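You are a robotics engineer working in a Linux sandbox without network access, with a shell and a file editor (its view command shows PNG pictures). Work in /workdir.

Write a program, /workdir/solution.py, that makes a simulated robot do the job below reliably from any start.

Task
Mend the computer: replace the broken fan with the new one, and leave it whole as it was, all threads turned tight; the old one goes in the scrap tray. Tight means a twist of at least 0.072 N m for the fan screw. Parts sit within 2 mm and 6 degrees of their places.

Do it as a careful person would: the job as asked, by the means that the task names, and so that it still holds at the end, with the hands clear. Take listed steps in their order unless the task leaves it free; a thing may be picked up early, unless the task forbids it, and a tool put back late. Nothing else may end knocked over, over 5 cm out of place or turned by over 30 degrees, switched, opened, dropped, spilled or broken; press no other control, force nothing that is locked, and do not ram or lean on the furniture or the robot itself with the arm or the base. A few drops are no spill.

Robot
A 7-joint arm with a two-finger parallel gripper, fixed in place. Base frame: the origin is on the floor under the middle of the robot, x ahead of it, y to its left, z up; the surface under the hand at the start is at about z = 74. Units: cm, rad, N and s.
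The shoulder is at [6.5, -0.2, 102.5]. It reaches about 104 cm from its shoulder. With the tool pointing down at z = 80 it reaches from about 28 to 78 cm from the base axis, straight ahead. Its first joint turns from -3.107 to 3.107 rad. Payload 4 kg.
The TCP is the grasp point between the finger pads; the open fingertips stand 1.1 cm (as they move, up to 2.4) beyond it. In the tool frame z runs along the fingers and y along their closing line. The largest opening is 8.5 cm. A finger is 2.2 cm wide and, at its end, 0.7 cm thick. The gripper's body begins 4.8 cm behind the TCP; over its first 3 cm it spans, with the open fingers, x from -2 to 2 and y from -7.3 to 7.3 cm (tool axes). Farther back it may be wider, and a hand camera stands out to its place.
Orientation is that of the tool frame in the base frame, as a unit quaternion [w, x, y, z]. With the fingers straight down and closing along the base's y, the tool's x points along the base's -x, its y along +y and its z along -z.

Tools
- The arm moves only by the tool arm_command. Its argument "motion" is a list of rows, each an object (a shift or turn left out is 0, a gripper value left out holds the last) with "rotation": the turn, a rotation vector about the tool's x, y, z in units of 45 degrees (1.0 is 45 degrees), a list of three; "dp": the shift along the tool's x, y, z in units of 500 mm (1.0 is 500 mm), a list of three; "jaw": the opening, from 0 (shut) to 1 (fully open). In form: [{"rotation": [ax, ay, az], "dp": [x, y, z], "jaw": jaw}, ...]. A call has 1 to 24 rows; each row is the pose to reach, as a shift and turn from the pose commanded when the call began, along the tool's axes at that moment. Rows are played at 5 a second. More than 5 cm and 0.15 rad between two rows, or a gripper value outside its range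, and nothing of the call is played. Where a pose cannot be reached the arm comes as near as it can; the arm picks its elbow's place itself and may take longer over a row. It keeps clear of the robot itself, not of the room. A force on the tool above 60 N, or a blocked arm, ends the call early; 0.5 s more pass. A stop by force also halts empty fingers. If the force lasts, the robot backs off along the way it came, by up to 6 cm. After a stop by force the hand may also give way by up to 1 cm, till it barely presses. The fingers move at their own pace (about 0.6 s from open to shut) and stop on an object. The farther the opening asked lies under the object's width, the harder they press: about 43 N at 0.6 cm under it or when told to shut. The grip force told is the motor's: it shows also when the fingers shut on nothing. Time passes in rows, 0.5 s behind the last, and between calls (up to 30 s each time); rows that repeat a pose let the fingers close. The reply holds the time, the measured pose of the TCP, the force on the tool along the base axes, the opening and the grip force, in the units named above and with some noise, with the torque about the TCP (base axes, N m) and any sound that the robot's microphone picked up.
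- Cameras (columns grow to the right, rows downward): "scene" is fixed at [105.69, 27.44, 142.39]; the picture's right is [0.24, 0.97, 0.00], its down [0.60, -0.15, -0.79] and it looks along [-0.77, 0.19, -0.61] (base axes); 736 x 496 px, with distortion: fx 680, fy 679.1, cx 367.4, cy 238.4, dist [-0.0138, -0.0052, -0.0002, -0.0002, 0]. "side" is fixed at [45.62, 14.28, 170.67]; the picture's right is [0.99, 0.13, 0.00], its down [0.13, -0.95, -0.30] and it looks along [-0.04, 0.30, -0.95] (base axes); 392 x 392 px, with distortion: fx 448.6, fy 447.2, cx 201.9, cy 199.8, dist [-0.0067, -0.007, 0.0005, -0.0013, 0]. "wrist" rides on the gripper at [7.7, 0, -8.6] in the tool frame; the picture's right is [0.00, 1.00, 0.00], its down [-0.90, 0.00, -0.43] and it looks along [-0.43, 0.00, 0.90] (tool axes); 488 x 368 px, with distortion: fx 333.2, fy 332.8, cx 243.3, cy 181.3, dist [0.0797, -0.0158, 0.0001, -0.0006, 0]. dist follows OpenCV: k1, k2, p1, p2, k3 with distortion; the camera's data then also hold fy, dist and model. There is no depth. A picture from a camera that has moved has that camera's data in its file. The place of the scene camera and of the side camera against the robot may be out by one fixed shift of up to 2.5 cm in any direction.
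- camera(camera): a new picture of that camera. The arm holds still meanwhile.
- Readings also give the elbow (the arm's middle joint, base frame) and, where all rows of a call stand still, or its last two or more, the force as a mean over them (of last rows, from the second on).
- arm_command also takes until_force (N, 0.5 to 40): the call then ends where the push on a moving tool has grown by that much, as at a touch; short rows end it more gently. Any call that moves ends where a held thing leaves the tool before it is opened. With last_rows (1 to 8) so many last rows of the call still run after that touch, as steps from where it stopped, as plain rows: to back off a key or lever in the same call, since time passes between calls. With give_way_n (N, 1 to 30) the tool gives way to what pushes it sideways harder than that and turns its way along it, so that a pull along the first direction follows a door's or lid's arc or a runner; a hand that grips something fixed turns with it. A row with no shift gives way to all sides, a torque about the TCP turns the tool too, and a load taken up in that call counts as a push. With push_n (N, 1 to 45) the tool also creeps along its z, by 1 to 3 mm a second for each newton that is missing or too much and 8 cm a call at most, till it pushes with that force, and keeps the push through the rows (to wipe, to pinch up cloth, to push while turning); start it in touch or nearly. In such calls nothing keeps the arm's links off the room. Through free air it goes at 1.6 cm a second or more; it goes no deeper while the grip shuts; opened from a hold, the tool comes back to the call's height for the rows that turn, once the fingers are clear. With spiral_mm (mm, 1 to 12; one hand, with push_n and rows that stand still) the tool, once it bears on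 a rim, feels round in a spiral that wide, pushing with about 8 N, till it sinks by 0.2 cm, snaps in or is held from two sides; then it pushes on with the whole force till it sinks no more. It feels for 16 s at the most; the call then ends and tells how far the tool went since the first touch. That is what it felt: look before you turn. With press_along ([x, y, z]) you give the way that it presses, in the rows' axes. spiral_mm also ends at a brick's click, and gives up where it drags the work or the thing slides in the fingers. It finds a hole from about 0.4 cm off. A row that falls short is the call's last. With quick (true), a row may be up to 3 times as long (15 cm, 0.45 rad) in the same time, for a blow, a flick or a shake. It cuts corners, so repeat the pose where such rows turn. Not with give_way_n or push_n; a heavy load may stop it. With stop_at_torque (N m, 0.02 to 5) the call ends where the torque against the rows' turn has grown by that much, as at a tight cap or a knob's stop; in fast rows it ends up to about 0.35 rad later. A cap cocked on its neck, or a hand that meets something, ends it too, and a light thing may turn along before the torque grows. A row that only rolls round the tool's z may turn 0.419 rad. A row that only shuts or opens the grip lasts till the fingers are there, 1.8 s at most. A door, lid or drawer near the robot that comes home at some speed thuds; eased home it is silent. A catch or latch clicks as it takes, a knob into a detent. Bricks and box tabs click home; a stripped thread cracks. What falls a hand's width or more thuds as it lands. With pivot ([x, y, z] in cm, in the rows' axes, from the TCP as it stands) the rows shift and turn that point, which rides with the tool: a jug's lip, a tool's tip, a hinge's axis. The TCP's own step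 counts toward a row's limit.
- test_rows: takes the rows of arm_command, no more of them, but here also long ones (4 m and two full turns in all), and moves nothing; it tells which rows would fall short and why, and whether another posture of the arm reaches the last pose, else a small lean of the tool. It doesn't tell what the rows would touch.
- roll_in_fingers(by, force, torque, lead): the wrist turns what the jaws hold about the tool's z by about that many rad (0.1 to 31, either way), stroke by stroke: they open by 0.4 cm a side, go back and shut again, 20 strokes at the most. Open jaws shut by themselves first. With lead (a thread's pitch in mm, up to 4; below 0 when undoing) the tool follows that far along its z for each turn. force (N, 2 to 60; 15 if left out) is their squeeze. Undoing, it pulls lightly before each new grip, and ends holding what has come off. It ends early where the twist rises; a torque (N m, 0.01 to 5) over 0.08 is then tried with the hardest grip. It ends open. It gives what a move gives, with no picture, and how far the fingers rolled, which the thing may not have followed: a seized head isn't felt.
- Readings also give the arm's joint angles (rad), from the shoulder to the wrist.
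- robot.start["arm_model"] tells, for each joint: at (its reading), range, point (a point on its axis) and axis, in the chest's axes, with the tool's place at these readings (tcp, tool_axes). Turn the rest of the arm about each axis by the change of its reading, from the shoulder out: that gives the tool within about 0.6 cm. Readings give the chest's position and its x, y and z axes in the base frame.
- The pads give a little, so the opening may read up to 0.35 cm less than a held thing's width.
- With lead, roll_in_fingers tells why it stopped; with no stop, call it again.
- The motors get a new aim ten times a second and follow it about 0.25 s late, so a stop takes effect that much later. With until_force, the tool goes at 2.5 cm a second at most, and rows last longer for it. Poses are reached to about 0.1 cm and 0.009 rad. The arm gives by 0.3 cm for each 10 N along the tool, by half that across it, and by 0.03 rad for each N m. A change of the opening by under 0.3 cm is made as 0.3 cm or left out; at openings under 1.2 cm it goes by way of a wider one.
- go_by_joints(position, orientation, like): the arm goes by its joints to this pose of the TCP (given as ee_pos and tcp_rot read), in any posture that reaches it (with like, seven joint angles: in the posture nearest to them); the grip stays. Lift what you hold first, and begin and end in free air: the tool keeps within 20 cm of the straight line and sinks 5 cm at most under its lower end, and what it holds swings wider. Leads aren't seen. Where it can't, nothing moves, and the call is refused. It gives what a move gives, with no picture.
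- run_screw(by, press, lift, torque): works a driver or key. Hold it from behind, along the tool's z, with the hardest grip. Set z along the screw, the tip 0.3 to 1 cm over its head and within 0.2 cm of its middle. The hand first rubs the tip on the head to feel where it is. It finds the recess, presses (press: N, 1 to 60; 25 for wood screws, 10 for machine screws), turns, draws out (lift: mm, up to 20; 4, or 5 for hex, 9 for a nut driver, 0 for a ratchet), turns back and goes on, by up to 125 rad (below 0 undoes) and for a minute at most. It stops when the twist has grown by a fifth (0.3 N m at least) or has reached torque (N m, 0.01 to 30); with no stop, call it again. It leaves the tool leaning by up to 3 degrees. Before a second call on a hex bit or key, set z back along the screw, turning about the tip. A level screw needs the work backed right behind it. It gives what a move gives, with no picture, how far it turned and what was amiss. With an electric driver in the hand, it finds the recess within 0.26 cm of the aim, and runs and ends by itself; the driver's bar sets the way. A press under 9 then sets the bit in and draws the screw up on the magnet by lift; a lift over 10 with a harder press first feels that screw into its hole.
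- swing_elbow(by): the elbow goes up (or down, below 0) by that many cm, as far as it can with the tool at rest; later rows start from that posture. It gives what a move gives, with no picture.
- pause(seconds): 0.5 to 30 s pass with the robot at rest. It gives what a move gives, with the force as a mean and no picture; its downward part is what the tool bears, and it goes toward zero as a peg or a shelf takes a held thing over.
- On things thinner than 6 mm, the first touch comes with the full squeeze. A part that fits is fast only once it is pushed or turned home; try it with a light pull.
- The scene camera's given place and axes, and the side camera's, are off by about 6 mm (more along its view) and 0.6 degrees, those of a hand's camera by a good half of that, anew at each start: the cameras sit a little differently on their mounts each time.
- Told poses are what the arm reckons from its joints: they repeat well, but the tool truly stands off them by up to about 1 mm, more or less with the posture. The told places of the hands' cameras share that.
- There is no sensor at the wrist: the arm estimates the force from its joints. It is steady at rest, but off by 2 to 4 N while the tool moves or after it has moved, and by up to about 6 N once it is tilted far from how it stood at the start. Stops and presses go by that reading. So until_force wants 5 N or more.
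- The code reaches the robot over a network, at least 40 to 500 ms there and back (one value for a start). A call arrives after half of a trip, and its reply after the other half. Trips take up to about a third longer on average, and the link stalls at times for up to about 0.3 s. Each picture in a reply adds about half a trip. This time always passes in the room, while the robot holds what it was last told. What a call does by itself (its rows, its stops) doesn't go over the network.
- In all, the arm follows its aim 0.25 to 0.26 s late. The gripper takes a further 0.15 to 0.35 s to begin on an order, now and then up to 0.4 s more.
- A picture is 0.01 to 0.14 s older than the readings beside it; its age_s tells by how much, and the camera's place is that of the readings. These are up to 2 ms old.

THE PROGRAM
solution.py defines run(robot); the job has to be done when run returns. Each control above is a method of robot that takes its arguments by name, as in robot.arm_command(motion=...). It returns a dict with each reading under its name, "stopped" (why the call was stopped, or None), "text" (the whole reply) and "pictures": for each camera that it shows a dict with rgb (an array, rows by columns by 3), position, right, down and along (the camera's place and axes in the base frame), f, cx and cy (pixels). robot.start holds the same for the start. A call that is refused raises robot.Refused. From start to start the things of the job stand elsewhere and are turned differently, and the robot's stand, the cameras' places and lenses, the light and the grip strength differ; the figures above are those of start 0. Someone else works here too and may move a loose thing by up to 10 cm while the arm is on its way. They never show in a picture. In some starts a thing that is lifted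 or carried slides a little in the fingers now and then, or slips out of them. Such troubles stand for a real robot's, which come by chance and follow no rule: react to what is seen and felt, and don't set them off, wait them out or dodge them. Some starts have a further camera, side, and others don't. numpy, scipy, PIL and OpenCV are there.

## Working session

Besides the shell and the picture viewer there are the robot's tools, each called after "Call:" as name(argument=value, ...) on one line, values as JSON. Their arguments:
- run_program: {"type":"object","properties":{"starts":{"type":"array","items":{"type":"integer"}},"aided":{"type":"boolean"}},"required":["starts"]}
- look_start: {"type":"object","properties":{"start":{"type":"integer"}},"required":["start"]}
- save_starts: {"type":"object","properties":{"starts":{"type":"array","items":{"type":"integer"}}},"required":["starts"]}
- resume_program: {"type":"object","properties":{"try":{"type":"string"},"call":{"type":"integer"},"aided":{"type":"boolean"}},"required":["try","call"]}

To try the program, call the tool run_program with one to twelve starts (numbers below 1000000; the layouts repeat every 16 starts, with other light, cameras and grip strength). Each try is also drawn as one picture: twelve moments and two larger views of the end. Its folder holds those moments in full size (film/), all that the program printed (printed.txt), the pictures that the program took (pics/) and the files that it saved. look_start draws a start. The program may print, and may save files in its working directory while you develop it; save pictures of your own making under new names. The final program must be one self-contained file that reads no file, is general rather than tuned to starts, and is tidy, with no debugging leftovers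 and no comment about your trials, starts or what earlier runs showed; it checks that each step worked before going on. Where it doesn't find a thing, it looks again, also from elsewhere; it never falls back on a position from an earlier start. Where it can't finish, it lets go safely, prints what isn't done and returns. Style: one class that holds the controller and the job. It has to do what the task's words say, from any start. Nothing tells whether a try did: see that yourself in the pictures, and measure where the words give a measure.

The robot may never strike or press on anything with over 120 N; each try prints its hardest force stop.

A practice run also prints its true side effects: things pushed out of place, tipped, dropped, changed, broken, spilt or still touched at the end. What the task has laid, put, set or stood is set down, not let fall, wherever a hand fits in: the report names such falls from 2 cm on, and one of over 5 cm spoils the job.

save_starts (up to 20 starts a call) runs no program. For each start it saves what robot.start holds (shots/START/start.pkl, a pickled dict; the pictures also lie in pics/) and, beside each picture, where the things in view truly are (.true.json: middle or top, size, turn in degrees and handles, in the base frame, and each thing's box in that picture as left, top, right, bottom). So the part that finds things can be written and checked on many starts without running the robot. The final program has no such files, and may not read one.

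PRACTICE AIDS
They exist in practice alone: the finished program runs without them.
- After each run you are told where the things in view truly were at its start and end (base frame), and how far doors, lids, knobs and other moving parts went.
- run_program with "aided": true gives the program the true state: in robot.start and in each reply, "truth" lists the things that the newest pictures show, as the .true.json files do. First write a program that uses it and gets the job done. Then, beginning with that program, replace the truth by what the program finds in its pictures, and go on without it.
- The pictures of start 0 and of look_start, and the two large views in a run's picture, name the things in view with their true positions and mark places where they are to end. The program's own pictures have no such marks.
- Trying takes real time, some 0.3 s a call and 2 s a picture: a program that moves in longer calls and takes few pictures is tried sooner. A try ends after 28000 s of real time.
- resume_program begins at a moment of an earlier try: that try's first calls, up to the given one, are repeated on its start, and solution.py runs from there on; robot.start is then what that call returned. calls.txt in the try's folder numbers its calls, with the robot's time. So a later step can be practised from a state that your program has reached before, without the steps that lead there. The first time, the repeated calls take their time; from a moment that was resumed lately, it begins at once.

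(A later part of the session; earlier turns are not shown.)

Call:
run_program(starts=[8,13,19,2,4,5], aided=true)

```text
start 8: the program ran to its end; ended at 1155 s after 328 calls; force stops 0; side effects: none; picture: runs/035_start8/film.png
truly, at the start (base frame, cm): new fan middle [26.6, 44.3, 74.7], turned 38.0 degrees; finger guard middle [50.0, 52.9, 80.3], turned 0.0 degrees; fan screw middle [47.6, 50.4, 79.5], turned 0.0 degrees; fan screw middle [52.5, 55.3, 79.5], turned 0.0 degrees; broken fan middle [50.0, 52.9, 79.1], turned 0.0 degrees; scrap tray top [28.8, 64.0, 74.4], turned -5.0 degrees; mini computer middle [50.0, 52.9, 77.2], turned 0.0 degrees
truly, at the end (base frame, cm): new fan middle [49.9, 52.8, 79.1], turned 0.0 degrees; finger guard middle [49.9, 52.8, 80.3], turned 0.0 degrees; fan screw middle [47.5, 50.3, 79.5], turned 100.0 degrees; fan screw middle [52.4, 55.3, 79.5], turned 136.0 degrees; broken fan middle [29.1, 64.2, 75.1], turned 85.0 degrees; scrap tray top [28.8, 64.0, 74.4], turned -5.0 degrees; scrap tray middle [28.8, 64.0, 75.1], turned -5.0 degrees; mini computer middle [49.9, 52.8, 77.2], turned 0.0 degrees; leaflet middle [63.2, 78.8, 87.3], turned 20.0 degrees
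The new fan is fitted, its screws are tight and the old one lies in the tray.

start 13: the program ran to its end; ended at 988 s after 325 calls; force stops 0; side effects: none; picture: runs/035_start13/film.png
truly, at the start (base frame, cm): new fan middle [39.6, 40.0, 74.7], turned -134.0 degrees; finger guard middle [55.0, 47.9, 80.3], turned 0.0 degrees; fan screw middle [52.6, 45.4, 79.5], turned 0.0 degrees; fan screw middle [57.5, 50.3, 79.5], turned 0.0 degrees; broken fan middle [55.0, 47.9, 79.1], turned 0.0 degrees; scrap tray top [36.2, 52.5, 74.4], turned 82.0 degrees; scrap tray middle [36.2, 52.5, 75.1], turned 82.0 degrees
truly, at the end (base frame, cm): new fan middle [55.0, 47.9, 79.1], turned 0.0 degrees; finger guard middle [55.0, 48.0, 80.3], turned 0.0 degrees; fan screw middle [52.5, 45.5, 79.5], turned 168.0 degrees; fan screw middle [57.4, 50.4, 79.5], turned 177.0 degrees; broken fan middle [36.0, 52.7, 75.1], turned -98.0 degrees; scrap tray top [36.2, 52.5, 74.4], turned 82.0 degrees; scrap tray middle [36.2, 52.5, 75.1], turned 82.0 degrees; mini computer middle [55.0, 47.9, 77.2], turned 0.0 degrees; leaflet middle [66.1, 68.7, 87.3], turned 6.0 degrees; yellow cross screwdriver middle [72.0, 43.4, 75.5], turned 28.0 degrees
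The new fan is fitted, its screws are tight and the old one lies in the tray.

start 19: the program ran to its end; ended at 885 s after 301 calls; force stops 0; side effects: none; picture: runs/035_start19/film.png
truly, at the start (base frame, cm): new fan middle [27.0, 31.4, 74.7], turned -58.0 degrees; finger guard middle [40.0, 37.9, 80.3], turned 0.0 degrees; fan screw middle [37.6, 35.4, 79.5], turned 0.0 degrees; fan screw middle [42.5, 40.3, 79.5], turned 0.0 degrees; broken fan middle [40.0, 37.9, 79.1], turned 0.0 degrees; scrap tray top [13.7, 35.8, 74.4], turned 177.0 degrees; mini computer middle [40.0, 37.9, 77.2], turned 0.0 degrees; scrap tray middle [13.7, 35.8, 75.1], turned 177.0 degrees; leaflet middle [45.9, 62.5, 87.3], turned -2.0 degrees
truly, at the end (base frame, cm): new fan middle [40.0, 38.1, 79.1], turned -90.0 degrees; finger guard middle [40.0, 38.0, 80.3], turned 0.0 degrees; fan screw middle [37.5, 35.6, 79.5], turned 116.0 degrees; fan screw middle [42.4, 40.5, 79.5], turned 136.0 degrees; broken fan middle [13.9, 35.9, 75.1], turned 87.0 degrees; scrap tray top [13.7, 35.8, 74.4], turned 177.0 degrees; scrap tray middle [13.7, 35.8, 75.1], turned 177.0 degrees; mini computer middle [40.0, 38.0, 77.2], turned 0.0 degrees; leaflet middle [45.9, 62.5, 87.3], turned -2.0 degrees
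The new fan is fitted, its screws are tight and the old one lies in the tray.

start 2: the program ran to its end; ended at 923 s after 296 calls; force stops 0; side effects: none; picture: runs/035_start2/film.png
truly, at the start (base frame, cm): new fan middle [27.7, 36.4, 74.7], turned -85.0 degrees; finger guard middle [40.0, 37.9, 80.3], turned 0.0 degrees; fan screw middle [37.6, 35.4, 79.5], turned 0.0 degrees; fan screw middle [42.5, 40.3, 79.5], turned 0.0 degrees; broken fan middle [40.0, 37.9, 79.1], turned 0.0 degrees; scrap tray top [14.2, 39.8, 74.4], turned 175.0 degrees; mini computer middle [40.0, 37.9, 77.2], turned 0.0 degrees; leaflet middle [32.0, 60.9, 87.3], turned -5.0 degrees; scrap tray middle [14.2, 39.8, 75.1], turned 175.0 degrees; yellow cross screwdriver middle [56.5, 32.5, 75.5], turned 31.0 degrees
truly, at the end (base frame, cm): new fan middle [40.0, 38.0, 79.1], turned -90.0 degrees; finger guard middle [39.9, 37.9, 80.3], turned 0.0 degrees; fan screw middle [37.5, 35.5, 79.5], turned 116.0 degrees; fan screw middle [42.4, 40.4, 79.5], turned 128.0 degrees; broken fan middle [14.4, 39.8, 75.1], turned 85.0 degrees; scrap tray top [14.2, 39.8, 74.4], turned 175.0 degrees; scrap tray middle [14.2, 39.8, 75.1], turned 175.0 degrees; leaflet middle [32.0, 60.9, 87.3], turned -5.0 degrees; mini computer middle [40.0, 38.0, 77.2], turned 0.0 degrees
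The new fan is fitted, its screws are tight and the old one lies in the tray.

start 4: the program ran to its end; ended at 991 s after 302 calls; force stops 0; side effects: none; picture: runs/035_start4/film.png
truly, at the start (base frame, cm): new fan middle [25.6, 40.8, 74.7], turned -90.0 degrees; finger guard middle [50.0, 42.9, 80.3], turned 0.0 degrees; fan screw middle [47.6, 40.4, 79.5], turned 0.0 degrees; fan screw middle [52.5, 45.3, 79.5], turned 0.0 degrees; broken fan middle [50.0, 42.9, 79.1], turned 0.0 degrees; scrap tray top [33.2, 52.7, 74.4], turned 19.0 degrees; scrap tray middle [33.2, 52.7, 75.1], turned 19.0 degrees
truly, at the end (base frame, cm): new fan middle [50.0, 43.0, 79.1], turned 90.0 degrees; finger guard middle [50.1, 43.0, 80.3], turned 0.0 degrees; fan screw middle [47.6, 40.6, 79.5], turned 179.0 degrees; fan screw middle [52.5, 45.5, 79.5], turned 123.0 degrees; broken fan middle [33.1, 53.2, 75.1], turned -161.0 degrees; scrap tray top [33.2, 52.7, 74.4], turned 19.0 degrees; scrap tray middle [33.2, 52.7, 75.1], turned 19.0 degrees; leaflet middle [36.7, 74.8, 87.3], turned 5.0 degrees; mini computer middle [50.1, 43.0, 77.2], turned 0.0 degrees; yellow cross screwdriver middle [66.9, 36.4, 75.5], turned 31.0 degrees
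The new fan is fitted, its screws are tight and the old one lies in the tray.

start 5: the program ran to its end; ended at 982 s after 301 calls; force stops 0; side effects: none; picture: runs/035_start5/film.png
truly, at the start (base frame, cm): new fan middle [19.1, 50.9, 74.7], turned -85.0 degrees; finger guard middle [45.0, 42.9, 80.3], turned 0.0 degrees; fan screw middle [42.6, 40.4, 79.5], turned 0.0 degrees; fan screw middle [47.5, 45.3, 79.5], turned 0.0 degrees; broken fan middle [45.0, 42.9, 79.1], turned 0.0 degrees; scrap tray top [30.3, 54.6, 74.4], turned -7.0 degrees; yellow cross screwdriver middle [61.3, 38.2, 75.5], turned 31.0 degrees; mini computer middle [45.0, 42.9, 77.2], turned 0.0 degrees
truly, at the end (base frame, cm): new fan middle [45.0, 43.0, 79.1], turned -90.0 degrees; finger guard middle [45.0, 43.0, 80.3], turned 0.0 degrees; fan screw middle [42.6, 40.5, 79.5], turned -78.0 degrees; fan screw middle [47.4, 45.4, 79.5], turned 159.0 degrees; broken fan middle [30.6, 54.8, 75.1], turned 82.0 degrees; scrap tray top [30.3, 54.6, 74.4], turned -7.0 degrees; scrap tray middle [30.3, 54.6, 75.1], turned -7.0 degrees; leaflet middle [41.9, 72.6, 87.3], turned -1.0 degrees; mini computer middle [45.0, 43.0, 77.2], turned 0.0 degrees; yellow cross screwdriver middle [61.3, 38.2, 75.5], turned 31.0 degrees
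The new fan is fitted, its screws are tight and the old one lies in the tray.
```

View /workdir/runs/035_start8/film.png

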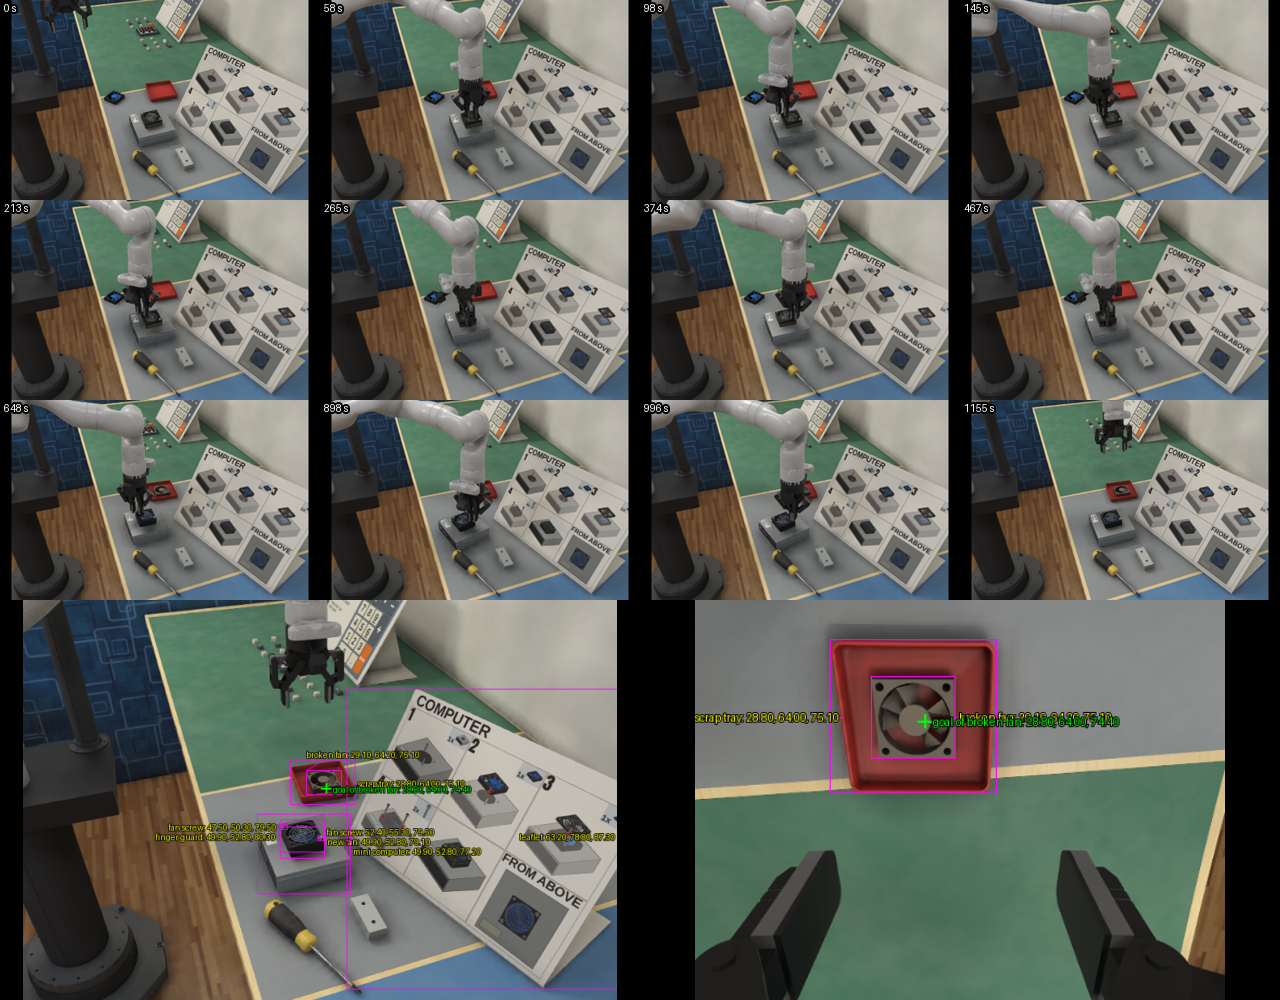

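```bash
cd /workdir && grep -v -E 'PIC|roll|travel|grip\(' runs/035_start8/log.txt | cut -c1-170 | head -230
```

```text
   0.0 survey() {
  17.5     spot(computer, view, [1:(49.77 51.23 78.40 y-0.0 t0.0)], 4, n6) -> (50.40 52.86 78.35 y0.0 t0.3) sup 0.91
  17.5   recognise(computer, (49.77 51.23 78.40 y-0.0 t0.0)) -> (50.40 52.86 78.35 y0.0 t0.3)
  17.5   find(computer) {
  20.9       spot(computer, view, [1:(50.40 52.86 78.35 y0.0 t0.3)], 4, n6) -> (50.36 52.85 78.42 y-0.0 t0.2) sup 0.88
  20.9     recognise(computer, (50.40 52.86 78.35 y0.0 t0.3)) -> (50.36 52.85 78.42 y-0.0 t0.2)
  20.9   } find -> (50.36 52.85 78.42 y-0.0 t0.2)
  24.9   spot(computer, view, [1:(50.36 52.85 78.42 y-0.0 t0.2)], 3, n6) -> (50.38 52.90 78.43 y-0.0 t0.2) sup 0.87
  32.6   spot(computer, view, [1:(50.36 52.85 78.42 y-0.0 t0.2)], 3, n6) -> (50.09 53.35 78.39 y-0.0 t0.5) sup 0.95
  41.0   spot(computer, view, [1:(50.36 52.85 78.42 y-0.0 t0.2)], 3, n6) -> (49.65 53.04 78.41 y0.0 t0.3) sup 0.93
  49.1   spot(computer, view, [1:(50.36 52.85 78.42 y-0.0 t0.2)], 3, n6) -> (49.92 52.58 78.40 y-0.0 t0.4) sup 0.96
  53.7   move((50.01 52.96 84.33 y2.1 t0.0), gap=1.700) -> True p[49.99, 52.97, 84.33] e[-0.02  0.01 -0.  ] F[0.1, -0.3, -0.8] gap1.76/0  
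  57.9   move((50.01 52.96 81.53 y2.1 t0.0), step=0.120, until_force=6) -> False p[49.95, 52.99, 83.12] e[0. 0. 0.] F[1.6, -0.6, 0.6] gap1.76/0 stopped in row 16: the for
  57.9 } survey -> None
  57.9 turn_screws(-1) {
  57.9   feel_head(-1, -1) {
  57.9     find(computer) {
  62.1         move((49.95 52.99 85.62 y2.3 t0.0), (49.95 52.99 86.99 y2.3 t0.0), step=1.200) -> True p[50.03, 52.91, 87.03] e[ 0.08 -0.08  0.04] F[0.1, 0.2, -0.2] gap1.7
  78.7         spot(computer, view, [1:(50.01 52.96 78.39 y-0.0 t0.0)], 4, n3) -> (50.01 52.95 78.39 y0.0 t0.0) sup 0.94
  78.7       recognise(computer, (50.01 52.96 78.39 y-0.0 t0.0)) -> (50.01 52.95 78.39 y0.0 t0.0)
  78.7     } find -> (50.01 52.95 78.39 y0.0 t0.0)
  91.6     move((47.56 50.50 82.20 y140.5 t0.0), step=0.120, until_force=6) -> False p[47.56, 50.5, 83.47] e[0. 0. 0.] F[1.2, -0.3, 1.2] gap0.00/19 stopped in row 23: the
  93.0     move((47.56 50.50 83.87 y140.5 t0.0), step=0.300) -> True p[47.51, 50.49, 83.86] e[-0.05 -0.01 -0.01] F[0.8, 0.1, -2.0] gap0.00/23  
  97.7     move((47.56 50.50 82.20 y140.5 t0.0), step=0.120, until_force=6) -> False p[47.6, 50.56, 83.12] e[0. 0. 0.] F[0.1, 0.0, 0.6] gap1.68/0 stopped in row 10: the f
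  98.9     move((47.56 50.50 83.10 y140.5 t0.0)) -> True p[47.56, 50.46, 83.11] e[-0.   -0.04  0.01] F[1.0, -0.5, 1.1] gap1.68/0  
  98.9   } feel_head -> 0.369
  98.9   strokes(9, -1) {
 174.3   } strokes -> True
 174.3   feel_head(-1, -1) {
 174.3     find(computer) {
 176.2         move((47.56 50.50 85.60 y140.5 t0.0), (47.56 50.50 86.99 y140.5 t0.0), step=1.200) -> True p[47.61, 50.43, 87.02] e[ 0.05 -0.07  0.03] F[0.9, 1.3, -1.9] ga
 183.0         spot(computer, view, [1:(50.01 52.95 78.39 y0.0 t0.0)], 4, n3) -> (49.99 52.89 78.39 y0.1 t0.0) sup 0.98
 183.0       recognise(computer, (50.01 52.95 78.39 y0.0 t0.0)) -> (49.99 52.89 78.39 y0.1 t0.0)
 183.0     } find -> (49.99 52.89 78.39 y0.1 t0.0)
 195.8     move((47.55 50.44 82.20 y140.5 t0.0), step=0.120, until_force=6) -> False p[47.54, 50.48, 83.82] e[0. 0. 0.] F[-1.3, 0.0, 0.4] gap0.00/19 stopped in row 23: th
 197.2     move((47.55 50.44 84.22 y140.5 t0.0), step=0.300) -> True p[47.54, 50.41, 84.13] e[-0.01 -0.03 -0.09] F[0.9, 0.3, 0.2] gap0.00/23  
 202.7     move((47.55 50.44 82.20 y140.5 t0.0), step=0.120, until_force=6) -> False p[47.57, 50.38, 83.12] e[0. 0. 0.] F[-0.3, -0.3, 0.7] gap1.68/0 stopped in row 14: th
 204.1     move((47.55 50.44 83.10 y140.5 t0.0)) -> True p[47.52, 50.47, 83.15] e[-0.03  0.03  0.05] F[0.8, -1.4, 0.8] gap1.68/0  
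 204.1   } feel_head -> 0.719
 204.1   strokes(4, -1) {
 238.0   } strokes -> True
 238.0   feel_head(1, -1) {
 238.0     find(computer) {
 240.1         move((47.55 50.44 85.60 y140.5 t0.0), (47.55 50.44 86.99 y140.5 t0.0), step=1.200) -> True p[47.55, 50.42, 87.02] e[ 0.   -0.02  0.03] F[-0.1, -0.7, -2.2] 
 246.8         spot(computer, view, [1:(49.99 52.89 78.39 y0.1 t0.0)], 4, n3) -> (49.99 52.89 78.39 y0.2 t0.0) sup 0.99
 246.8       recognise(computer, (49.99 52.89 78.39 y0.1 t0.0)) -> (49.99 52.89 78.39 y0.2 t0.0)
 246.8     } find -> (49.99 52.89 78.39 y0.2 t0.0)
 246.8     slide_computer((48.68 51.32 78.39 y0.2 t0.0)) {
 246.8       find(computer) {
 246.8           spot(computer, view, [1:(49.99 52.89 78.39 y0.2 t0.0)], 4, n3) -> (49.99 52.89 78.39 y0.2 t0.0) sup 0.99
 246.8         recognise(computer, (49.99 52.89 78.39 y0.2 t0.0)) -> (49.99 52.89 78.39 y0.2 t0.0)
 246.8       } find -> (49.99 52.89 78.39 y0.2 t0.0)
 246.8       take(stack) {
 246.8         grasp_of(stack, (49.99 52.89 80.69 y0.2 t0.0)) -> (49.99 52.89 80.48 y90.2 t0.0)
 250.5         move((49.99 52.89 83.98 y90.2 t0.0), gap=7.400) -> True p[49.98, 52.88, 83.93] e[-0.01 -0.01 -0.05] F[-0.9, 1.9, -0.3] gap7.44/0  
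 250.5         spot(stack, view, [1:(49.99 52.89 80.69 y0.2 t0.0)], 0.300, n6) -> (49.97 52.93 80.72 y0.1 t0.1) sup 0.80
 254.1         move((49.99 52.89 80.48 y90.2 t0.0), step=0.400, until_force=8) -> True p[49.94, 52.9, 80.47] e[-0.05  0.01 -0.01] F[0.9, -0.4, 1.8] gap7.44/0  
 256.6       } take -> True
 260.4       move((48.68 51.32 80.48 y90.2 t0.0), step=0.150) -> True p[48.86, 51.58, 80.54] e[0.18 0.26 0.06] F[6.5, 5.3, -0.6] gap6.00/28  
 262.0       move((48.50 51.06 80.48 y90.2 t0.0), step=0.150) -> True p[48.67, 51.29, 80.5] e[0.17 0.23 0.02] F[3.3, 6.9, 0.8] gap6.00/28  
 263.2       move((48.67 51.29 80.50 y90.1 t0.4)) -> True p[48.67, 51.29, 80.5] e[0. 0. 0.] F[0.1, 1.6, 1.5] gap6.00/28  
 265.0       find(computer) {
 267.4           move((48.67 51.27 83.00 y90.1 t0.4), (48.67 51.27 86.99 y90.1 t0.4), step=1.200) -> True p[48.69, 51.26, 87.04] e[ 0.02 -0.01  0.05] F[-0.8, -0.2, -0.7] 
 268.7           spot(computer, view, [1:(48.67 51.30 78.42 y0.1 t0.4)], 4, n3) -> (48.64 51.33 78.42 y-0.2 t0.4) sup 0.98
 268.7         recognise(computer, (48.67 51.30 78.42 y0.1 t0.4)) -> (48.64 51.34 78.39 y-0.1 t0.0)
 268.7       } find -> (48.64 51.34 78.39 y-0.1 t0.0)
 268.7     } slide_computer -> None
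 283.5     move((51.10 53.79 82.20 y140.0 t0.0), step=0.120, until_force=6) -> False p[51.06, 53.75, 83.49] e[0. 0. 0.] F[0.6, -0.4, -0.7] gap0.00/19 stopped in row 5: th
 285.0     move((51.10 53.79 83.89 y140.0 t0.0), step=0.300) -> True p[51.15, 53.83, 83.81] e[ 0.05  0.04 -0.08] F[-0.5, 1.6, -1.0] gap0.00/21  
 290.3     move((51.10 53.79 82.20 y140.0 t0.0), step=0.120, until_force=6) -> False p[51.16, 53.86, 83.12] e[0. 0. 0.] F[-1.7, 0.1, -0.2] gap1.72/0 stopped in row 12: th
 291.5     move((51.10 53.79 83.10 y140.0 t0.0)) -> True p[51.11, 53.76, 83.11] e[ 0.01 -0.03  0.01] F[-0.1, 0.8, -0.6] gap1.68/0  
 291.5   } feel_head -> 0.389
 291.5   strokes(9, -1) {
 379.0   } strokes -> True
 379.0   feel_head(1, -1) {
 379.0     find(computer) {
 381.8         move((51.10 53.79 85.60 y140.0 t0.0), (51.10 53.79 86.99 y140.0 t0.0), step=1.200) -> True p[51.06, 53.82, 86.98] e[-0.04  0.03 -0.01] F[0.4, 0.7, -1.7] ga
 387.8         spot(computer, view, [1:(48.64 51.34 78.39 y-0.1 t0.0)], 4, n3) -> (48.65 51.31 78.39 y-0.1 t0.0) sup 0.85
 387.8       recognise(computer, (48.64 51.34 78.39 y-0.1 t0.0)) -> (48.65 51.31 78.39 y-0.1 t0.0)
 387.8     } find -> (48.65 51.31 78.39 y-0.1 t0.0)
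 400.2     move((51.10 53.76 82.20 y140.0 t0.0), step=0.120, until_force=6) -> False p[51.06, 53.81, 83.78] e[0. 0. 0.] F[0.9, 1.1, 2.1] gap0.00/19 stopped in row 23: the
 401.8     move((51.10 53.76 84.18 y140.0 t0.0), step=0.300) -> True p[51.14, 53.73, 84.18] e[ 0.04 -0.03  0.  ] F[-0.7, 0.3, -0.9] gap0.00/23  
 407.8     move((51.10 53.76 82.20 y140.0 t0.0), step=0.120, until_force=6) -> False p[51.17, 53.73, 83.1] e[0. 0. 0.] F[-0.4, -1.2, 0.8] gap1.72/0 stopped in row 14: the
 409.2     move((51.10 53.76 83.08 y140.0 t0.0)) -> True p[51.08, 53.75, 83.13] e[-0.02 -0.01  0.05] F[-0.2, -1.2, -0.6] gap1.68/0  
 409.2   } feel_head -> 0.699
 409.2   strokes(4, -1) {
 447.5   } strokes -> True
 447.5 } turn_screws -> None
 447.5 find(tray) {
 449.5     move((51.10 53.76 85.58 y140.0 t0.0), (51.10 53.76 86.99 y140.0 t0.0), step=1.200) -> True p[51.05, 53.8, 87.08] e[-0.05  0.04  0.09] F[-0.2, -0.4, -3.1] gap1.
 455.2     spot(tray, view, [1:(28.60 63.77 76.19 y85.3 t0.0)], 4, n3) -> (28.98 64.20 76.19 y85.3 t0.0) sup 0.92
 455.2   recognise(tray, (28.60 63.77 76.19 y85.3 t0.0)) -> (28.99 64.20 76.19 y85.3 t0.0)
 455.2 } find -> (28.99 64.20 76.19 y85.3 t0.0)
 455.2 bring(stack, tray) {
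 455.2   find(stack) {
 460.7       spot(stack, view, [1:(48.65 51.31 80.69 y-0.1 t0.0)], 4, n6) -> (48.58 51.40 80.73 y-0.2 t0.0) sup 0.87
 460.7     recognise(stack, (48.65 51.31 80.69 y-0.1 t0.0)) -> (48.59 51.42 80.69 y-0.2 t0.0)
 460.7   } find -> (48.59 51.42 80.69 y-0.2 t0.0)
 460.7   take(stack) {
 460.7     grasp_of(stack, (48.59 51.42 80.69 y-0.2 t0.0)) -> (48.59 51.42 80.48 y89.8 t0.0)
 463.1     move((48.59 51.42 83.98 y89.8 t0.0), gap=7.400) -> True p[48.56, 51.42, 83.91] e[-0.03  0.   -0.07] F[0.8, 0.5, 0.1] gap7.44/0  
 463.1     spot(stack, view, [1:(48.59 51.42 80.69 y-0.2 t0.0)], 0.300, n6) -> (48.60 51.35 80.74 y-0.2 t0.1) sup 0.82
 466.8     move((48.59 51.42 80.48 y89.8 t0.0), step=0.400, until_force=8) -> True p[48.56, 51.38, 80.44] e[-0.03 -0.04 -0.04] F[-0.6, -1.0, -0.8] gap7.44/0  
 469.3   } take -> True
 469.3   put(tray) {
 469.3     lift(84.093) {
 471.3       move((48.59 51.42 81.68 y89.8 t0.0), step=0.300) -> True p[48.62, 51.38, 81.64] e[ 0.03 -0.04 -0.04] F[0.4, -1.0, -2.2] gap6.00/29  
 471.3       spot(computer, view, [2:(48.65 51.31 78.39 y-0.1 t0.0)], 1, n6) -> (48.57 51.31 78.40 y-0.1 t1.3) sup 0.97
 475.3       move((48.59 51.42 82.88 y89.8 t0.0), (48.59 51.42 83.88 y89.8 t0.0), (48.59 51.42 83.88 y89.8 t0.0), step=0.800) -> True p[48.6, 51.4, 83.82] e[ 0.01 -0.02 -
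 475.3     } lift -> True
 478.9     move((28.99 64.20 83.88 y175.3 t0.0), step=2.000) -> True p[28.95, 64.19, 83.92] e[-0.04 -0.01  0.04] F[0.5, -0.8, -2.2] gap6.00/29  
 478.9     spot(stack, view, [4:(28.95 64.19 84.14 y85.3 t0.1)], 1.500, n6) -> (29.04 64.23 84.11 y85.5 t0.3) sup 0.62
 478.9     spot(tray, view, [1:(28.99 64.20 76.19 y85.3 t0.0)], 12) -> (29.00 64.19 76.19 y85.3 t0.0) sup 1.00
 483.2     move((28.94 64.15 78.86 y175.2 t0.3), step=0.800) -> True p[28.93, 64.21, 78.87] e[-0.01  0.06  0.01] F[-1.2, -1.1, -0.1] gap6.00/28  
 490.4     move((28.94 64.15 75.86 y175.2 t0.3), step=0.120, until_force=6) -> True p[28.99, 64.25, 76.49] e[0.05 0.1  0.63] F[-0.9, -0.4, 6.3] gap6.00/28  
 490.4     spot(stack, view, [4:(29.08 64.29 76.68 y85.4 t0.2)], 1.500, n6) -> (29.08 64.31 76.76 y85.6 t0.4) sup 0.69
 494.1   } put -> True
 494.1   rests_on(stack, tray) {
 494.1     find(stack) {
 497.4         move((28.93 64.16 78.36 y175.2 t0.3), (28.93 64.16 86.99 y175.2 t0.3), step=1.200) -> True p[28.94, 64.14, 86.99] e[ 0.01 -0.02 -0.  ] F[0.4, 1.2, -0.8] ga
 499.2         spot(stack, view, [1:(29.08 64.31 76.76 y85.6 t0.4)], 4, n6) -> (29.08 64.34 76.71 y85.4 t0.3) sup 0.96
 499.2       recognise(stack, (29.08 64.31 76.76 y85.6 t0.4)) -> (29.07 64.34 76.69 y85.4 t0.0)
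 499.2     } find -> (29.07 64.34 76.69 y85.4 t0.0)
 499.2     spot(tray, view, [1:(29.00 64.19 76.19 y85.3 t0.0)], 2) -> (29.01 64.23 76.19 y85.3 t0.0) sup 0.77
 499.2   } rests_on -> True
 499.2 } bring -> None
 499.2 bring(new fan, computer) {
 499.2   find(new fan) {
 504.0       spot(new fan, view, [1:(26.60 44.57 75.49 y36.8 t0.0)], 4, n6) -> (26.60 44.41 75.50 y38.2 t0.2) sup 0.98
 504.0     recognise(new fan, (26.60 44.57 75.49 y36.8 t0.0)) -> (26.60 44.41 75.49 y38.2 t0.0)
 504.0   } find -> (26.60 44.41 75.49 y38.2 t0.0)
 504.0   take(new fan) {
 504.0     grasp_of(new fan, (26.60 44.41 75.49 y38.2 t0.0)) -> (26.60 44.41 76.08 y128.2 t0.0)
 506.7     move((26.60 44.41 79.58 y128.2 t0.0), gap=7.400) -> True p[26.56, 44.36, 79.56] e[-0.04 -0.05 -0.02] F[0.7, 0.6, 1.1] gap7.40/0  
 506.7     spot(new fan, view, [1:(26.60 44.41 75.49 y38.2 t0.0)], 0.300, n6) -> (26.61 44.36 75.51 y38.3 t0.0) sup 0.98
 510.3     move((26.60 44.41 76.08 y128.2 t0.0), step=0.400, until_force=8) -> True p[26.59, 44.41, 76.0] e[-0.01 -0.   -0.08] F[0.7, -1.1, 0.4] gap7.40/0  
 512.6   } take -> True
 512.6   put(computer) {
 512.6     lift(82.893) {
 516.0       move((26.60 44.41 78.48 y128.2 t0.0), (26.60 44.41 83.48 y128.2 t0.0), (26.60 44.41 83.48 y128.2 t0.0), step=0.800) -> True p[26.58, 44.4, 83.5] e[-0.02 -0.0
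 516.0     } lift -> True
 519.4     move((48.65 51.31 83.48 y89.9 t0.0), step=2.000) -> True p[48.69, 51.24, 83.45] e[ 0.04 -0.07 -0.03] F[-0.6, -0.2, -0.8] gap6.00/29  
 519.4     spot(new fan, view, [4:(48.69 51.24 82.87 y-0.2 t0.2)], 1.500, n6) -> (48.64 51.24 82.93 y-0.1 t0.5) sup 0.89
 519.4     spot(computer, view, [1:(48.65 51.31 78.39 y-0.1 t0.0)], 12) -> (48.63 51.35 78.39 y0.0 t0.0) sup 0.95
 522.7     move((48.64 51.41 82.84 y90.0 t0.5), step=0.800) -> True p[48.62, 51.38, 82.81] e[-0.02 -0.03 -0.03] F[0.6, 0.3, -0.2] gap6.00/29  
 522.7     spot(new fan, view, [4:(48.57 51.38 82.29 y-0.1 t0.1)], 1.500, n6) -> (48.64 51.33 82.31 y-0.1 t0.1) sup 0.88
 522.7     spot(computer, view, [1:(48.63 51.35 78.39 y0.0 t0.0)], 3) -> (48.64 51.31 78.39 y-0.2 t0.0) sup 0.91
 525.9     move((48.64 51.40 82.82 y90.0 t0.5), step=0.800) -> True p[48.63, 51.37, 82.84] e[-0.01 -0.03  0.02] F[0.9, 0.0, -0.4] gap6.00/30  
 531.9     move((48.64 51.40 79.82 y90.0 t0.5), step=0.120, until_force=6) -> False p[48.68, 51.41, 80.46] e[0. 0. 0.] F[-0.3, -0.8, -0.7] gap6.00/28 stopped in row 24: t
 531.9     spot(new fan, view, [4:(48.70 51.36 79.96 y-0.1 t0.2)], 1.500, n6) -> (48.68 51.37 79.90 y-0.2 t0.2) sup 0.87
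 535.1   } put -> True
 535.1   rests_on(new fan, computer) {
 535.1     find(new fan) {
 538.3         move((48.66 51.41 82.96 y89.8 t0.4), (48.66 51.41 86.99 y89.8 t0.4), step=1.200) -> True p[48.61, 51.43, 86.9] e[-0.05  0.02 -0.09] F[0.9, 0.0, -2.1] gap7.
 540.9         spot(new fan, view, [1:(48.68 51.37 79.90 y-0.2 t0.2)], 4, n6) -> (48.69 51.39 79.86 y-0.2 t0.2) sup 0.96
 540.9       recognise(new fan, (48.68 51.37 79.90 y-0.2 t0.2)) -> (48.69 51.38 79.89 y-0.2 t0.0)
 540.9     } find -> (48.69 51.38 79.89 y-0.2 t0.0)
 540.9     spot(computer, view, [1:(48.64 51.31 78.39 y-0.2 t0.0)], 2) -> (48.65 51.33 78.39 y-0.0 t0.0) sup 0.96
 540.9   } rests_on -> True
 540.9 } bring -> None
 540.9 bring(guard, computer) {
 540.9   find(guard) {
 546.4       spot(guard, view, [1:(29.07 64.34 76.69 y85.4 t0.0)], 4, n6) -> (29.05 64.31 76.70 y85.5 t0.3) sup 0.95
 546.4     recognise(guard, (29.07 64.34 76.69 y85.4 t0.0)) -> (29.04 64.31 76.69 y85.5 t0.0)
 546.4   } find -> (29.04 64.31 76.69 y85.5 t0.0)
 546.4   take(guard) {
 546.4     grasp_of(guard, (29.04 64.31 76.69 y85.5 t0.0)) -> (29.04 64.31 77.83 y175.5 t0.0)
 548.9     move((29.04 64.31 81.33 y175.5 t0.0), gap=7.400) -> True p[29.04, 64.35, 81.4] e[-0.    0.04  0.07] F[0.1, 1.4, -0.2] gap7.40/0  
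 548.9     spot(guard, view, [1:(29.04 64.31 76.69 y85.5 t0.0)], 0.300, n6) -> (29.05 64.30 76.74 y85.4 t0.3) sup 0.89
 552.5     move((29.04 64.31 77.83 y175.5 t0.0), step=0.400, until_force=8) -> True p[29.05, 64.28, 77.79] e[ 0.01 -0.03 -0.04] F[1.7, -0.8, -0.1] gap7.40/0  
 554.8   } take -> True
 554.8   put(computer) {
 554.8     lift(84.093) {
 558.2       move((29.04 64.31 80.23 y175.5 t0.0), (29.04 64.31 85.23 y175.5 t0.0), (29.04 64.31 85.23 y175.5 t0.0), step=0.800) -> True p[29.04, 64.25, 85.27] e[-0.   -0
 558.2     } lift -> True
 561.9     move((48.65 51.33 85.23 y90.0 t0.0), step=2.000) -> True p[48.64, 51.37, 85.23] e[-0.01  0.04  0.  ] F[0.4, 0.8, -2.0] gap6.00/29  
 561.9     spot(guard, view, [4:(48.64 51.37 84.10 y0.3 t0.1)], 1.500, n6) -> (48.60 51.42 84.16 y0.5 t0.4) sup 0.57
 561.9     spot(computer, view, [1:(48.65 51.33 78.39 y-0.0 t0.0)], 12) -> (48.65 51.34 78.39 y0.0 t0.0) sup 0.96
 565.3     move((48.71 51.26 84.16 y89.5 t0.4), step=0.800) -> True p[48.75, 51.23, 84.12] e[ 0.04 -0.03 -0.04] F[1.5, -2.3, -2.0] gap6.00/28  
 565.3     spot(guard, view, [4:(48.70 51.27 83.05 y-0.5 t0.2)], 1.500, n6) -> (48.70 51.36 83.08 y-0.3 t0.3) sup 0.66
 565.3     spot(computer, view, [1:(48.65 51.34 78.39 y0.0 t0.0)], 3) -> (48.63 51.30 78.39 y-0.0 t0.0) sup 0.96
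 568.5     move((48.64 51.20 84.18 y89.8 t0.6), step=0.800) -> True p[48.59, 51.22, 84.24] e[-0.05  0.02  0.06] F[0.7, 0.2, -1.1] gap6.00/29  
 575.6     move((48.64 51.20 81.18 y89.8 t0.6), step=0.120, until_force=6) -> True p[48.68, 51.23, 81.84] e[0.04 0.03 0.66] F[-1.1, -1.3, 6.3] gap6.00/29  
 575.6     spot(guard, view, [4:(48.63 51.37 80.80 y0.3 t0.4)], 1.500, n6) -> (48.67 51.34 80.74 y-0.0 t0.1) sup 0.73
 579.3   } put -> True
 579.3   rests_on(guard, computer) {
 579.3     find(guard) {
 581.5         move((48.65 51.22 83.68 y89.8 t0.6), (48.65 51.22 86.99 y89.8 t0.6), step=1.200) -> True p[48.63, 51.23, 87.02] e[-0.02  0.01  0.03] F[-0.4, 0.7, -1.6] gap
 583.3         spot(guard, view, [1:(48.67 51.34 80.74 y-0.0 t0.1)], 4, n6) -> (48.67 51.33 80.73 y-0.1 t0.1) sup 0.83
 583.3       recognise(guard, (48.67 51.34 80.74 y-0.0 t0.1)) -> (48.67 51.35 80.69 y-0.1 t0.0)
 583.3     } find -> (48.67 51.35 80.69 y-0.1 t0.0)
 583.3     spot(computer, view, [1:(48.63 51.30 78.39 y-0.0 t0.0)], 2) -> (48.65 51.34 78.39 y-0.0 t0.0) sup 1.00
 583.3   } rests_on -> True
 583.3 } bring -> None
 583.3 turn_screws(1) {
 583.3   feel_head(-1, 1) {
 583.3     find(computer) {
 583.3         spot(computer, view, [1:(48.65 51.34 78.39 y-0.0 t0.0)], 4, n3) -> (48.65 51.34 78.39 y0.0 t0.0) sup 0.98
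 583.3       recognise(computer, (48.65 51.34 78.39 y-0.0 t0.0)) -> (48.65 51.34 78.39 y0.0 t0.0)
 583.3     } find -> (48.65 51.34 78.39 y0.0 t0.0)
 605.9     move((46.20 48.89 82.20 y-39.4 t0.0), step=0.120, until_force=6) -> False p[46.22, 48.86, 83.8] e[0. 0. 0.] F[-0.7, 0.0, 0.2] gap0.00/19 stopped in row 23: the
 607.3     move((46.20 48.89 84.20 y-39.4 t0.0), step=0.300) -> True p[46.17, 48.95, 84.16] e[-0.03  0.06 -0.04] F[1.0, 0.6, -1.0] gap0.00/24  
 613.1     move((46.20 48.89 82.20 y-39.4 t0.0), step=0.120, until_force=6) -> False p[46.21, 48.98, 83.12] e[0. 0. 0.] F[0.9, -0.7, -0.2] gap1.68/0 stopped in row 14: th
 614.3     move((46.20 48.89 83.10 y-39.4 t0.0)) -> True p[46.18, 48.85, 83.1] e[-0.02 -0.04 -0.  ] F[0.9, 2.0, -0.7] gap1.68/0  
 614.3   } feel_head -> 0.699
 614.3   strokes(9, 1) {
 691.7   } strokes -> True
 691.7   feel_head(-1, 1) {
 691.7     find(computer) {
 693.8         move((46.20 48.89 85.60 y-39.4 t0.0), (46.20 48.89 86.99 y-39.4 t0.0), step=1.200) -> True p[46.21, 48.83, 86.98] e[ 0.01 -0.06 -0.01] F[-0.3, -0.2, -2.4] 
 706.8         spot(computer, view, [1:(48.65 51.34 78.39 y0.0 t0.0)], 4, n3) -> (50.03 51.39 78.39 y6.4 t0.0) sup 1.00
 706.8       recognise(computer, (48.65 51.34 78.39 y0.0 t0.0)) -> (50.03 51.39 78.39 y6.4 t0.0)
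 706.8     } find -> (50.03 51.39 78.39 y6.4 t0.0)
 728.8     move((47.87 48.68 82.20 y-40.7 t0.0), step=0.120, until_force=6) -> False p[47.9, 48.63, 83.49] e[0. 0. 0.] F[-1.0, 1.6, 1.1] gap0.00/19 stopped in row 24: the
 730.3     move((47.87 48.68 83.89 y-40.7 t0.0), step=0.300) -> True p[47.85, 48.75, 83.85] e[-0.02  0.07 -0.04] F[1.4, 0.0, -1.6] gap0.00/24  
 735.7     move((47.87 48.68 82.20 y-40.7 t0.0), step=0.120, until_force=6) -> False p[47.92, 48.77, 83.11] e[0. 0. 0.] F[0.5, -1.2, 0.5] gap1.68/0 stopped in row 12: the
 737.0     move((47.87 48.68 83.09 y-40.7 t0.0)) -> True p[47.78, 48.63, 83.12] e[-0.09 -0.05  0.03] F[0.6, -0.1, 0.0] gap1.68/0  
 737.0   } feel_head -> 0.399
 737.0   strokes(8, 1) {
 805.4   } strokes -> True
 805.4   feel_head(1, 1) {
 805.4     find(computer) {
 807.3         move((47.87 48.68 85.59 y-40.7 t0.0), (47.87 48.68 86.99 y-40.7 t0.0), step=1.200) -> True p[47.76, 48.65, 86.94] e[-0.11 -0.03 -0.05] F[1.5, -0.1, -1.6] g
 820.2         spot(computer, view, [1:(50.03 51.39 78.39 y6.4 t0.0)], 4, n3) -> (51.56 51.28 78.39 y14.4 t0.0) sup 1.00
 820.2       recognise(computer, (50.03 51.39 78.39 y6.4 t0.0)) -> (51.56 51.28 78.39 y14.4 t0.0)
 820.2     } find -> (51.56 51.28 78.39 y14.4 t0.0)
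 820.2     slide_computer((50.37 49.93 78.39 y14.4 t0.0)) {
 820.2       find(computer) {
 823.0           spot(computer, view, [1:(51.56 51.28 78.39 y14.4 t0.0)], 4, n3) -> (51.56 51.27 78.39 y14.4 t0.0) sup 1.00
 823.0         recognise(computer, (51.56 51.28 78.39 y14.4 t0.0)) -> (51.56 51.27 78.39 y14.4 t0.0)
```

```bash
cd /workdir && awk '$1>=613 && $1<=806' runs/035_start8/log.txt | grep -E 'roll' | cut -c1-150; grep -v -E 'PIC|roll|travel|grip\(|spot|move' runs/035_start8/log.txt | cut -c1-170 | awk '$1>820' | grep -E '\}' 
```

```text
 619.0     roll(3.142, 0) -> True p[46.23, 48.77, 83.1] e[ 0.03 -0.12 -0.  ] F[3.9, -1.0, -0.3] gap0.88/29  
 622.9     roll(-3.142, 1.700) -> True p[46.24, 48.79, 83.11] e[ 0.04 -0.1   0.01] F[0.7, 0.2, -1.2] gap1.68/0  
 627.0     roll(3.142, 0) -> True p[46.21, 48.79, 83.12] e[ 0.01 -0.1   0.02] F[-1.0, -1.9, -0.7] gap0.88/29  
 631.2     roll(-3.142, 1.700) -> True p[46.23, 48.84, 83.11] e[ 0.03 -0.05  0.01] F[2.8, -0.3, 1.4] gap1.68/0  
 635.3     roll(3.142, 0) -> True p[46.21, 48.81, 83.13] e[ 0.01 -0.08  0.03] F[-1.3, -0.7, 0.5] gap0.88/29  
 639.4     roll(-3.142, 1.700) -> True p[46.25, 48.82, 83.12] e[ 0.05 -0.07  0.02] F[0.0, 0.0, -1.0] gap1.68/0  
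 643.5     roll(3.142, 0) -> True p[46.12, 48.9, 83.14] e[-0.08  0.01  0.04] F[-2.1, -2.6, 0.8] gap0.88/29  
 648.1     roll(-3.142, 1.700) -> True p[46.22, 48.84, 83.11] e[ 0.02 -0.05  0.01] F[0.8, -2.2, 1.9] gap1.76/0  
 652.2     roll(3.142, 0) -> True p[46.07, 48.93, 83.13] e[-0.13  0.04  0.03] F[-2.5, -2.4, 0.9] gap0.88/29  
 657.4     roll(-3.142, 1.700) -> True p[46.21, 48.82, 83.12] e[ 0.01 -0.07  0.02] F[1.1, 0.4, -0.8] gap1.76/0  
 661.4     roll(3.142, 0) -> True p[46.12, 48.87, 83.11] e[-0.08 -0.02  0.01] F[-2.4, -4.3, 0.1] gap0.88/29  
 666.5     roll(-3.142, 1.700) -> True p[46.25, 48.79, 83.12] e[ 0.05 -0.1   0.02] F[0.1, -1.0, 0.7] gap1.76/0  
 670.7     roll(3.142, 0) -> True p[46.1, 48.89, 83.11] e[-0.1  -0.    0.01] F[-2.4, -3.8, 0.3] gap0.88/29  
 675.4     roll(-3.142, 1.700) -> True p[46.21, 48.86, 83.1] e[ 0.01 -0.03 -0.  ] F[-0.4, 0.1, -0.5] gap1.76/0  
 679.5     roll(3.142, 0) -> True p[46.03, 48.95, 83.14] e[-0.17  0.06  0.04] F[-2.3, -1.2, -0.1] gap0.88/29  
 684.0     roll(-3.142, 1.700) -> True p[46.19, 48.82, 83.08] e[-0.01 -0.07 -0.02] F[0.8, -0.1, 0.1] gap1.76/0  
 687.9     roll(3.142, 0) -> True p[46.19, 48.83, 83.18] e[-0.01 -0.06  0.08] F[-0.7, -1.3, -1.1] gap0.88/29  
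 691.7     roll(-3.142, 1.700) -> True p[46.2, 48.83, 83.12] e[-0.   -0.06  0.02] F[0.3, -0.4, -0.6] gap1.76/0  
 741.7     roll(3.142, 0) -> True p[47.76, 48.65, 83.13] e[-0.11 -0.03  0.04] F[1.1, 1.3, 1.3] gap0.88/29  
 746.0     roll(-3.142, 1.700) -> True p[47.85, 48.66, 83.1] e[-0.02 -0.02  0.01] F[-1.3, -0.3, 0.0] gap1.76/0  
 750.0     roll(3.142, 0) -> True p[47.82, 48.62, 83.17] e[-0.05 -0.06  0.08] F[-0.5, -2.9, -0.2] gap0.88/29  
 754.4     roll(-3.142, 1.700) -> True p[47.81, 48.63, 83.12] e[-0.06 -0.05  0.03] F[-0.1, 0.9, -0.5] gap1.76/0  
 758.5     roll(3.142, 0) -> True p[47.82, 48.61, 83.17] e[-0.05 -0.07  0.08] F[0.8, -2.0, -0.1] gap0.88/29  
 762.6     roll(-3.142, 1.700) -> True p[47.81, 48.65, 83.09] e[-0.06 -0.03  0.  ] F[0.0, 0.4, -1.8] gap1.76/0  
 766.9     roll(3.142, 0) -> True p[47.83, 48.59, 83.17] e[-0.04 -0.09  0.08] F[-2.3, -1.9, -0.4] gap0.88/29  
 771.0     roll(-3.142, 1.700) -> True p[47.82, 48.61, 83.12] e[-0.05 -0.07  0.03] F[0.8, -0.1, -0.4] gap1.76/0  
 775.0     roll(3.142, 0) -> True p[47.82, 48.59, 83.16] e[-0.05 -0.09  0.07] F[-0.1, -1.2, 0.2] gap0.88/29  
 779.1     roll(-3.142, 1.700) -> True p[47.82, 48.61, 83.12] e[-0.05 -0.07  0.03] F[0.0, 0.9, -0.9] gap1.68/0  
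 783.4     roll(3.142, 0) -> True p[47.83, 48.57, 83.16] e[-0.04 -0.11  0.07] F[0.0, -1.6, 0.2] gap0.88/29  
 787.6     roll(-3.142, 1.700) -> True p[47.85, 48.66, 83.09] e[-0.02 -0.02  0.  ] F[-0.9, 0.0, 0.8] gap1.72/0  
 791.7     roll(3.142, 0) -> True p[47.83, 48.58, 83.16] e[-0.04 -0.1   0.07] F[0.4, -2.3, -0.5] gap0.88/29  
 796.0     roll(-3.142, 1.700) -> True p[47.8, 48.62, 83.1] e[-0.07 -0.06  0.01] F[-1.2, -0.9, 0.6] gap1.76/0  
 800.1     roll(3.142, 0) -> True p[47.81, 48.57, 83.16] e[-0.06 -0.11  0.07] F[2.0, -2.0, -0.7] gap0.88/29  
 805.4     roll(-3.142, 1.700) -> True p[47.81, 48.69, 83.1] e[-0.06  0.01  0.01] F[1.4, -0.1, 1.4] gap1.72/0  
 820.2     } find -> (51.56 51.28 78.39 y14.4 t0.0)
 823.0       } find -> (51.56 51.27 78.39 y14.4 t0.0)
 838.1       } take -> True
 854.1       } find -> (50.35 49.93 78.39 y14.4 t0.0)
 854.1     } slide_computer -> None
 883.2   } feel_head -> 0.679
 959.8   } strokes -> True
 975.0     } find -> (50.37 49.96 78.39 y14.3 t0.0)
1004.2   } feel_head -> 0.349
1079.2   } strokes -> True
1079.2 } turn_screws -> None
1094.4     } find -> (50.39 49.99 78.39 y14.3 t0.0)
1116.5     } take -> True
1140.2     } find -> (49.91 52.86 78.39 y0.3 t0.0)
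1140.2     } take -> False
1143.2     } find -> (49.92 52.86 78.39 y0.3 t0.0)
1143.2     } take -> False
1143.2   } slide_computer -> None
1143.2     } find -> (49.93 52.85 80.69 y0.3 t0.0)
1143.2   } rests_on -> True
1151.4     } find -> (29.08 64.32 75.89 y85.4 t0.0)
1151.4   } rests_on -> True
1151.4 } tidy_up -> None
1154.5 } stand_clear -> None
```

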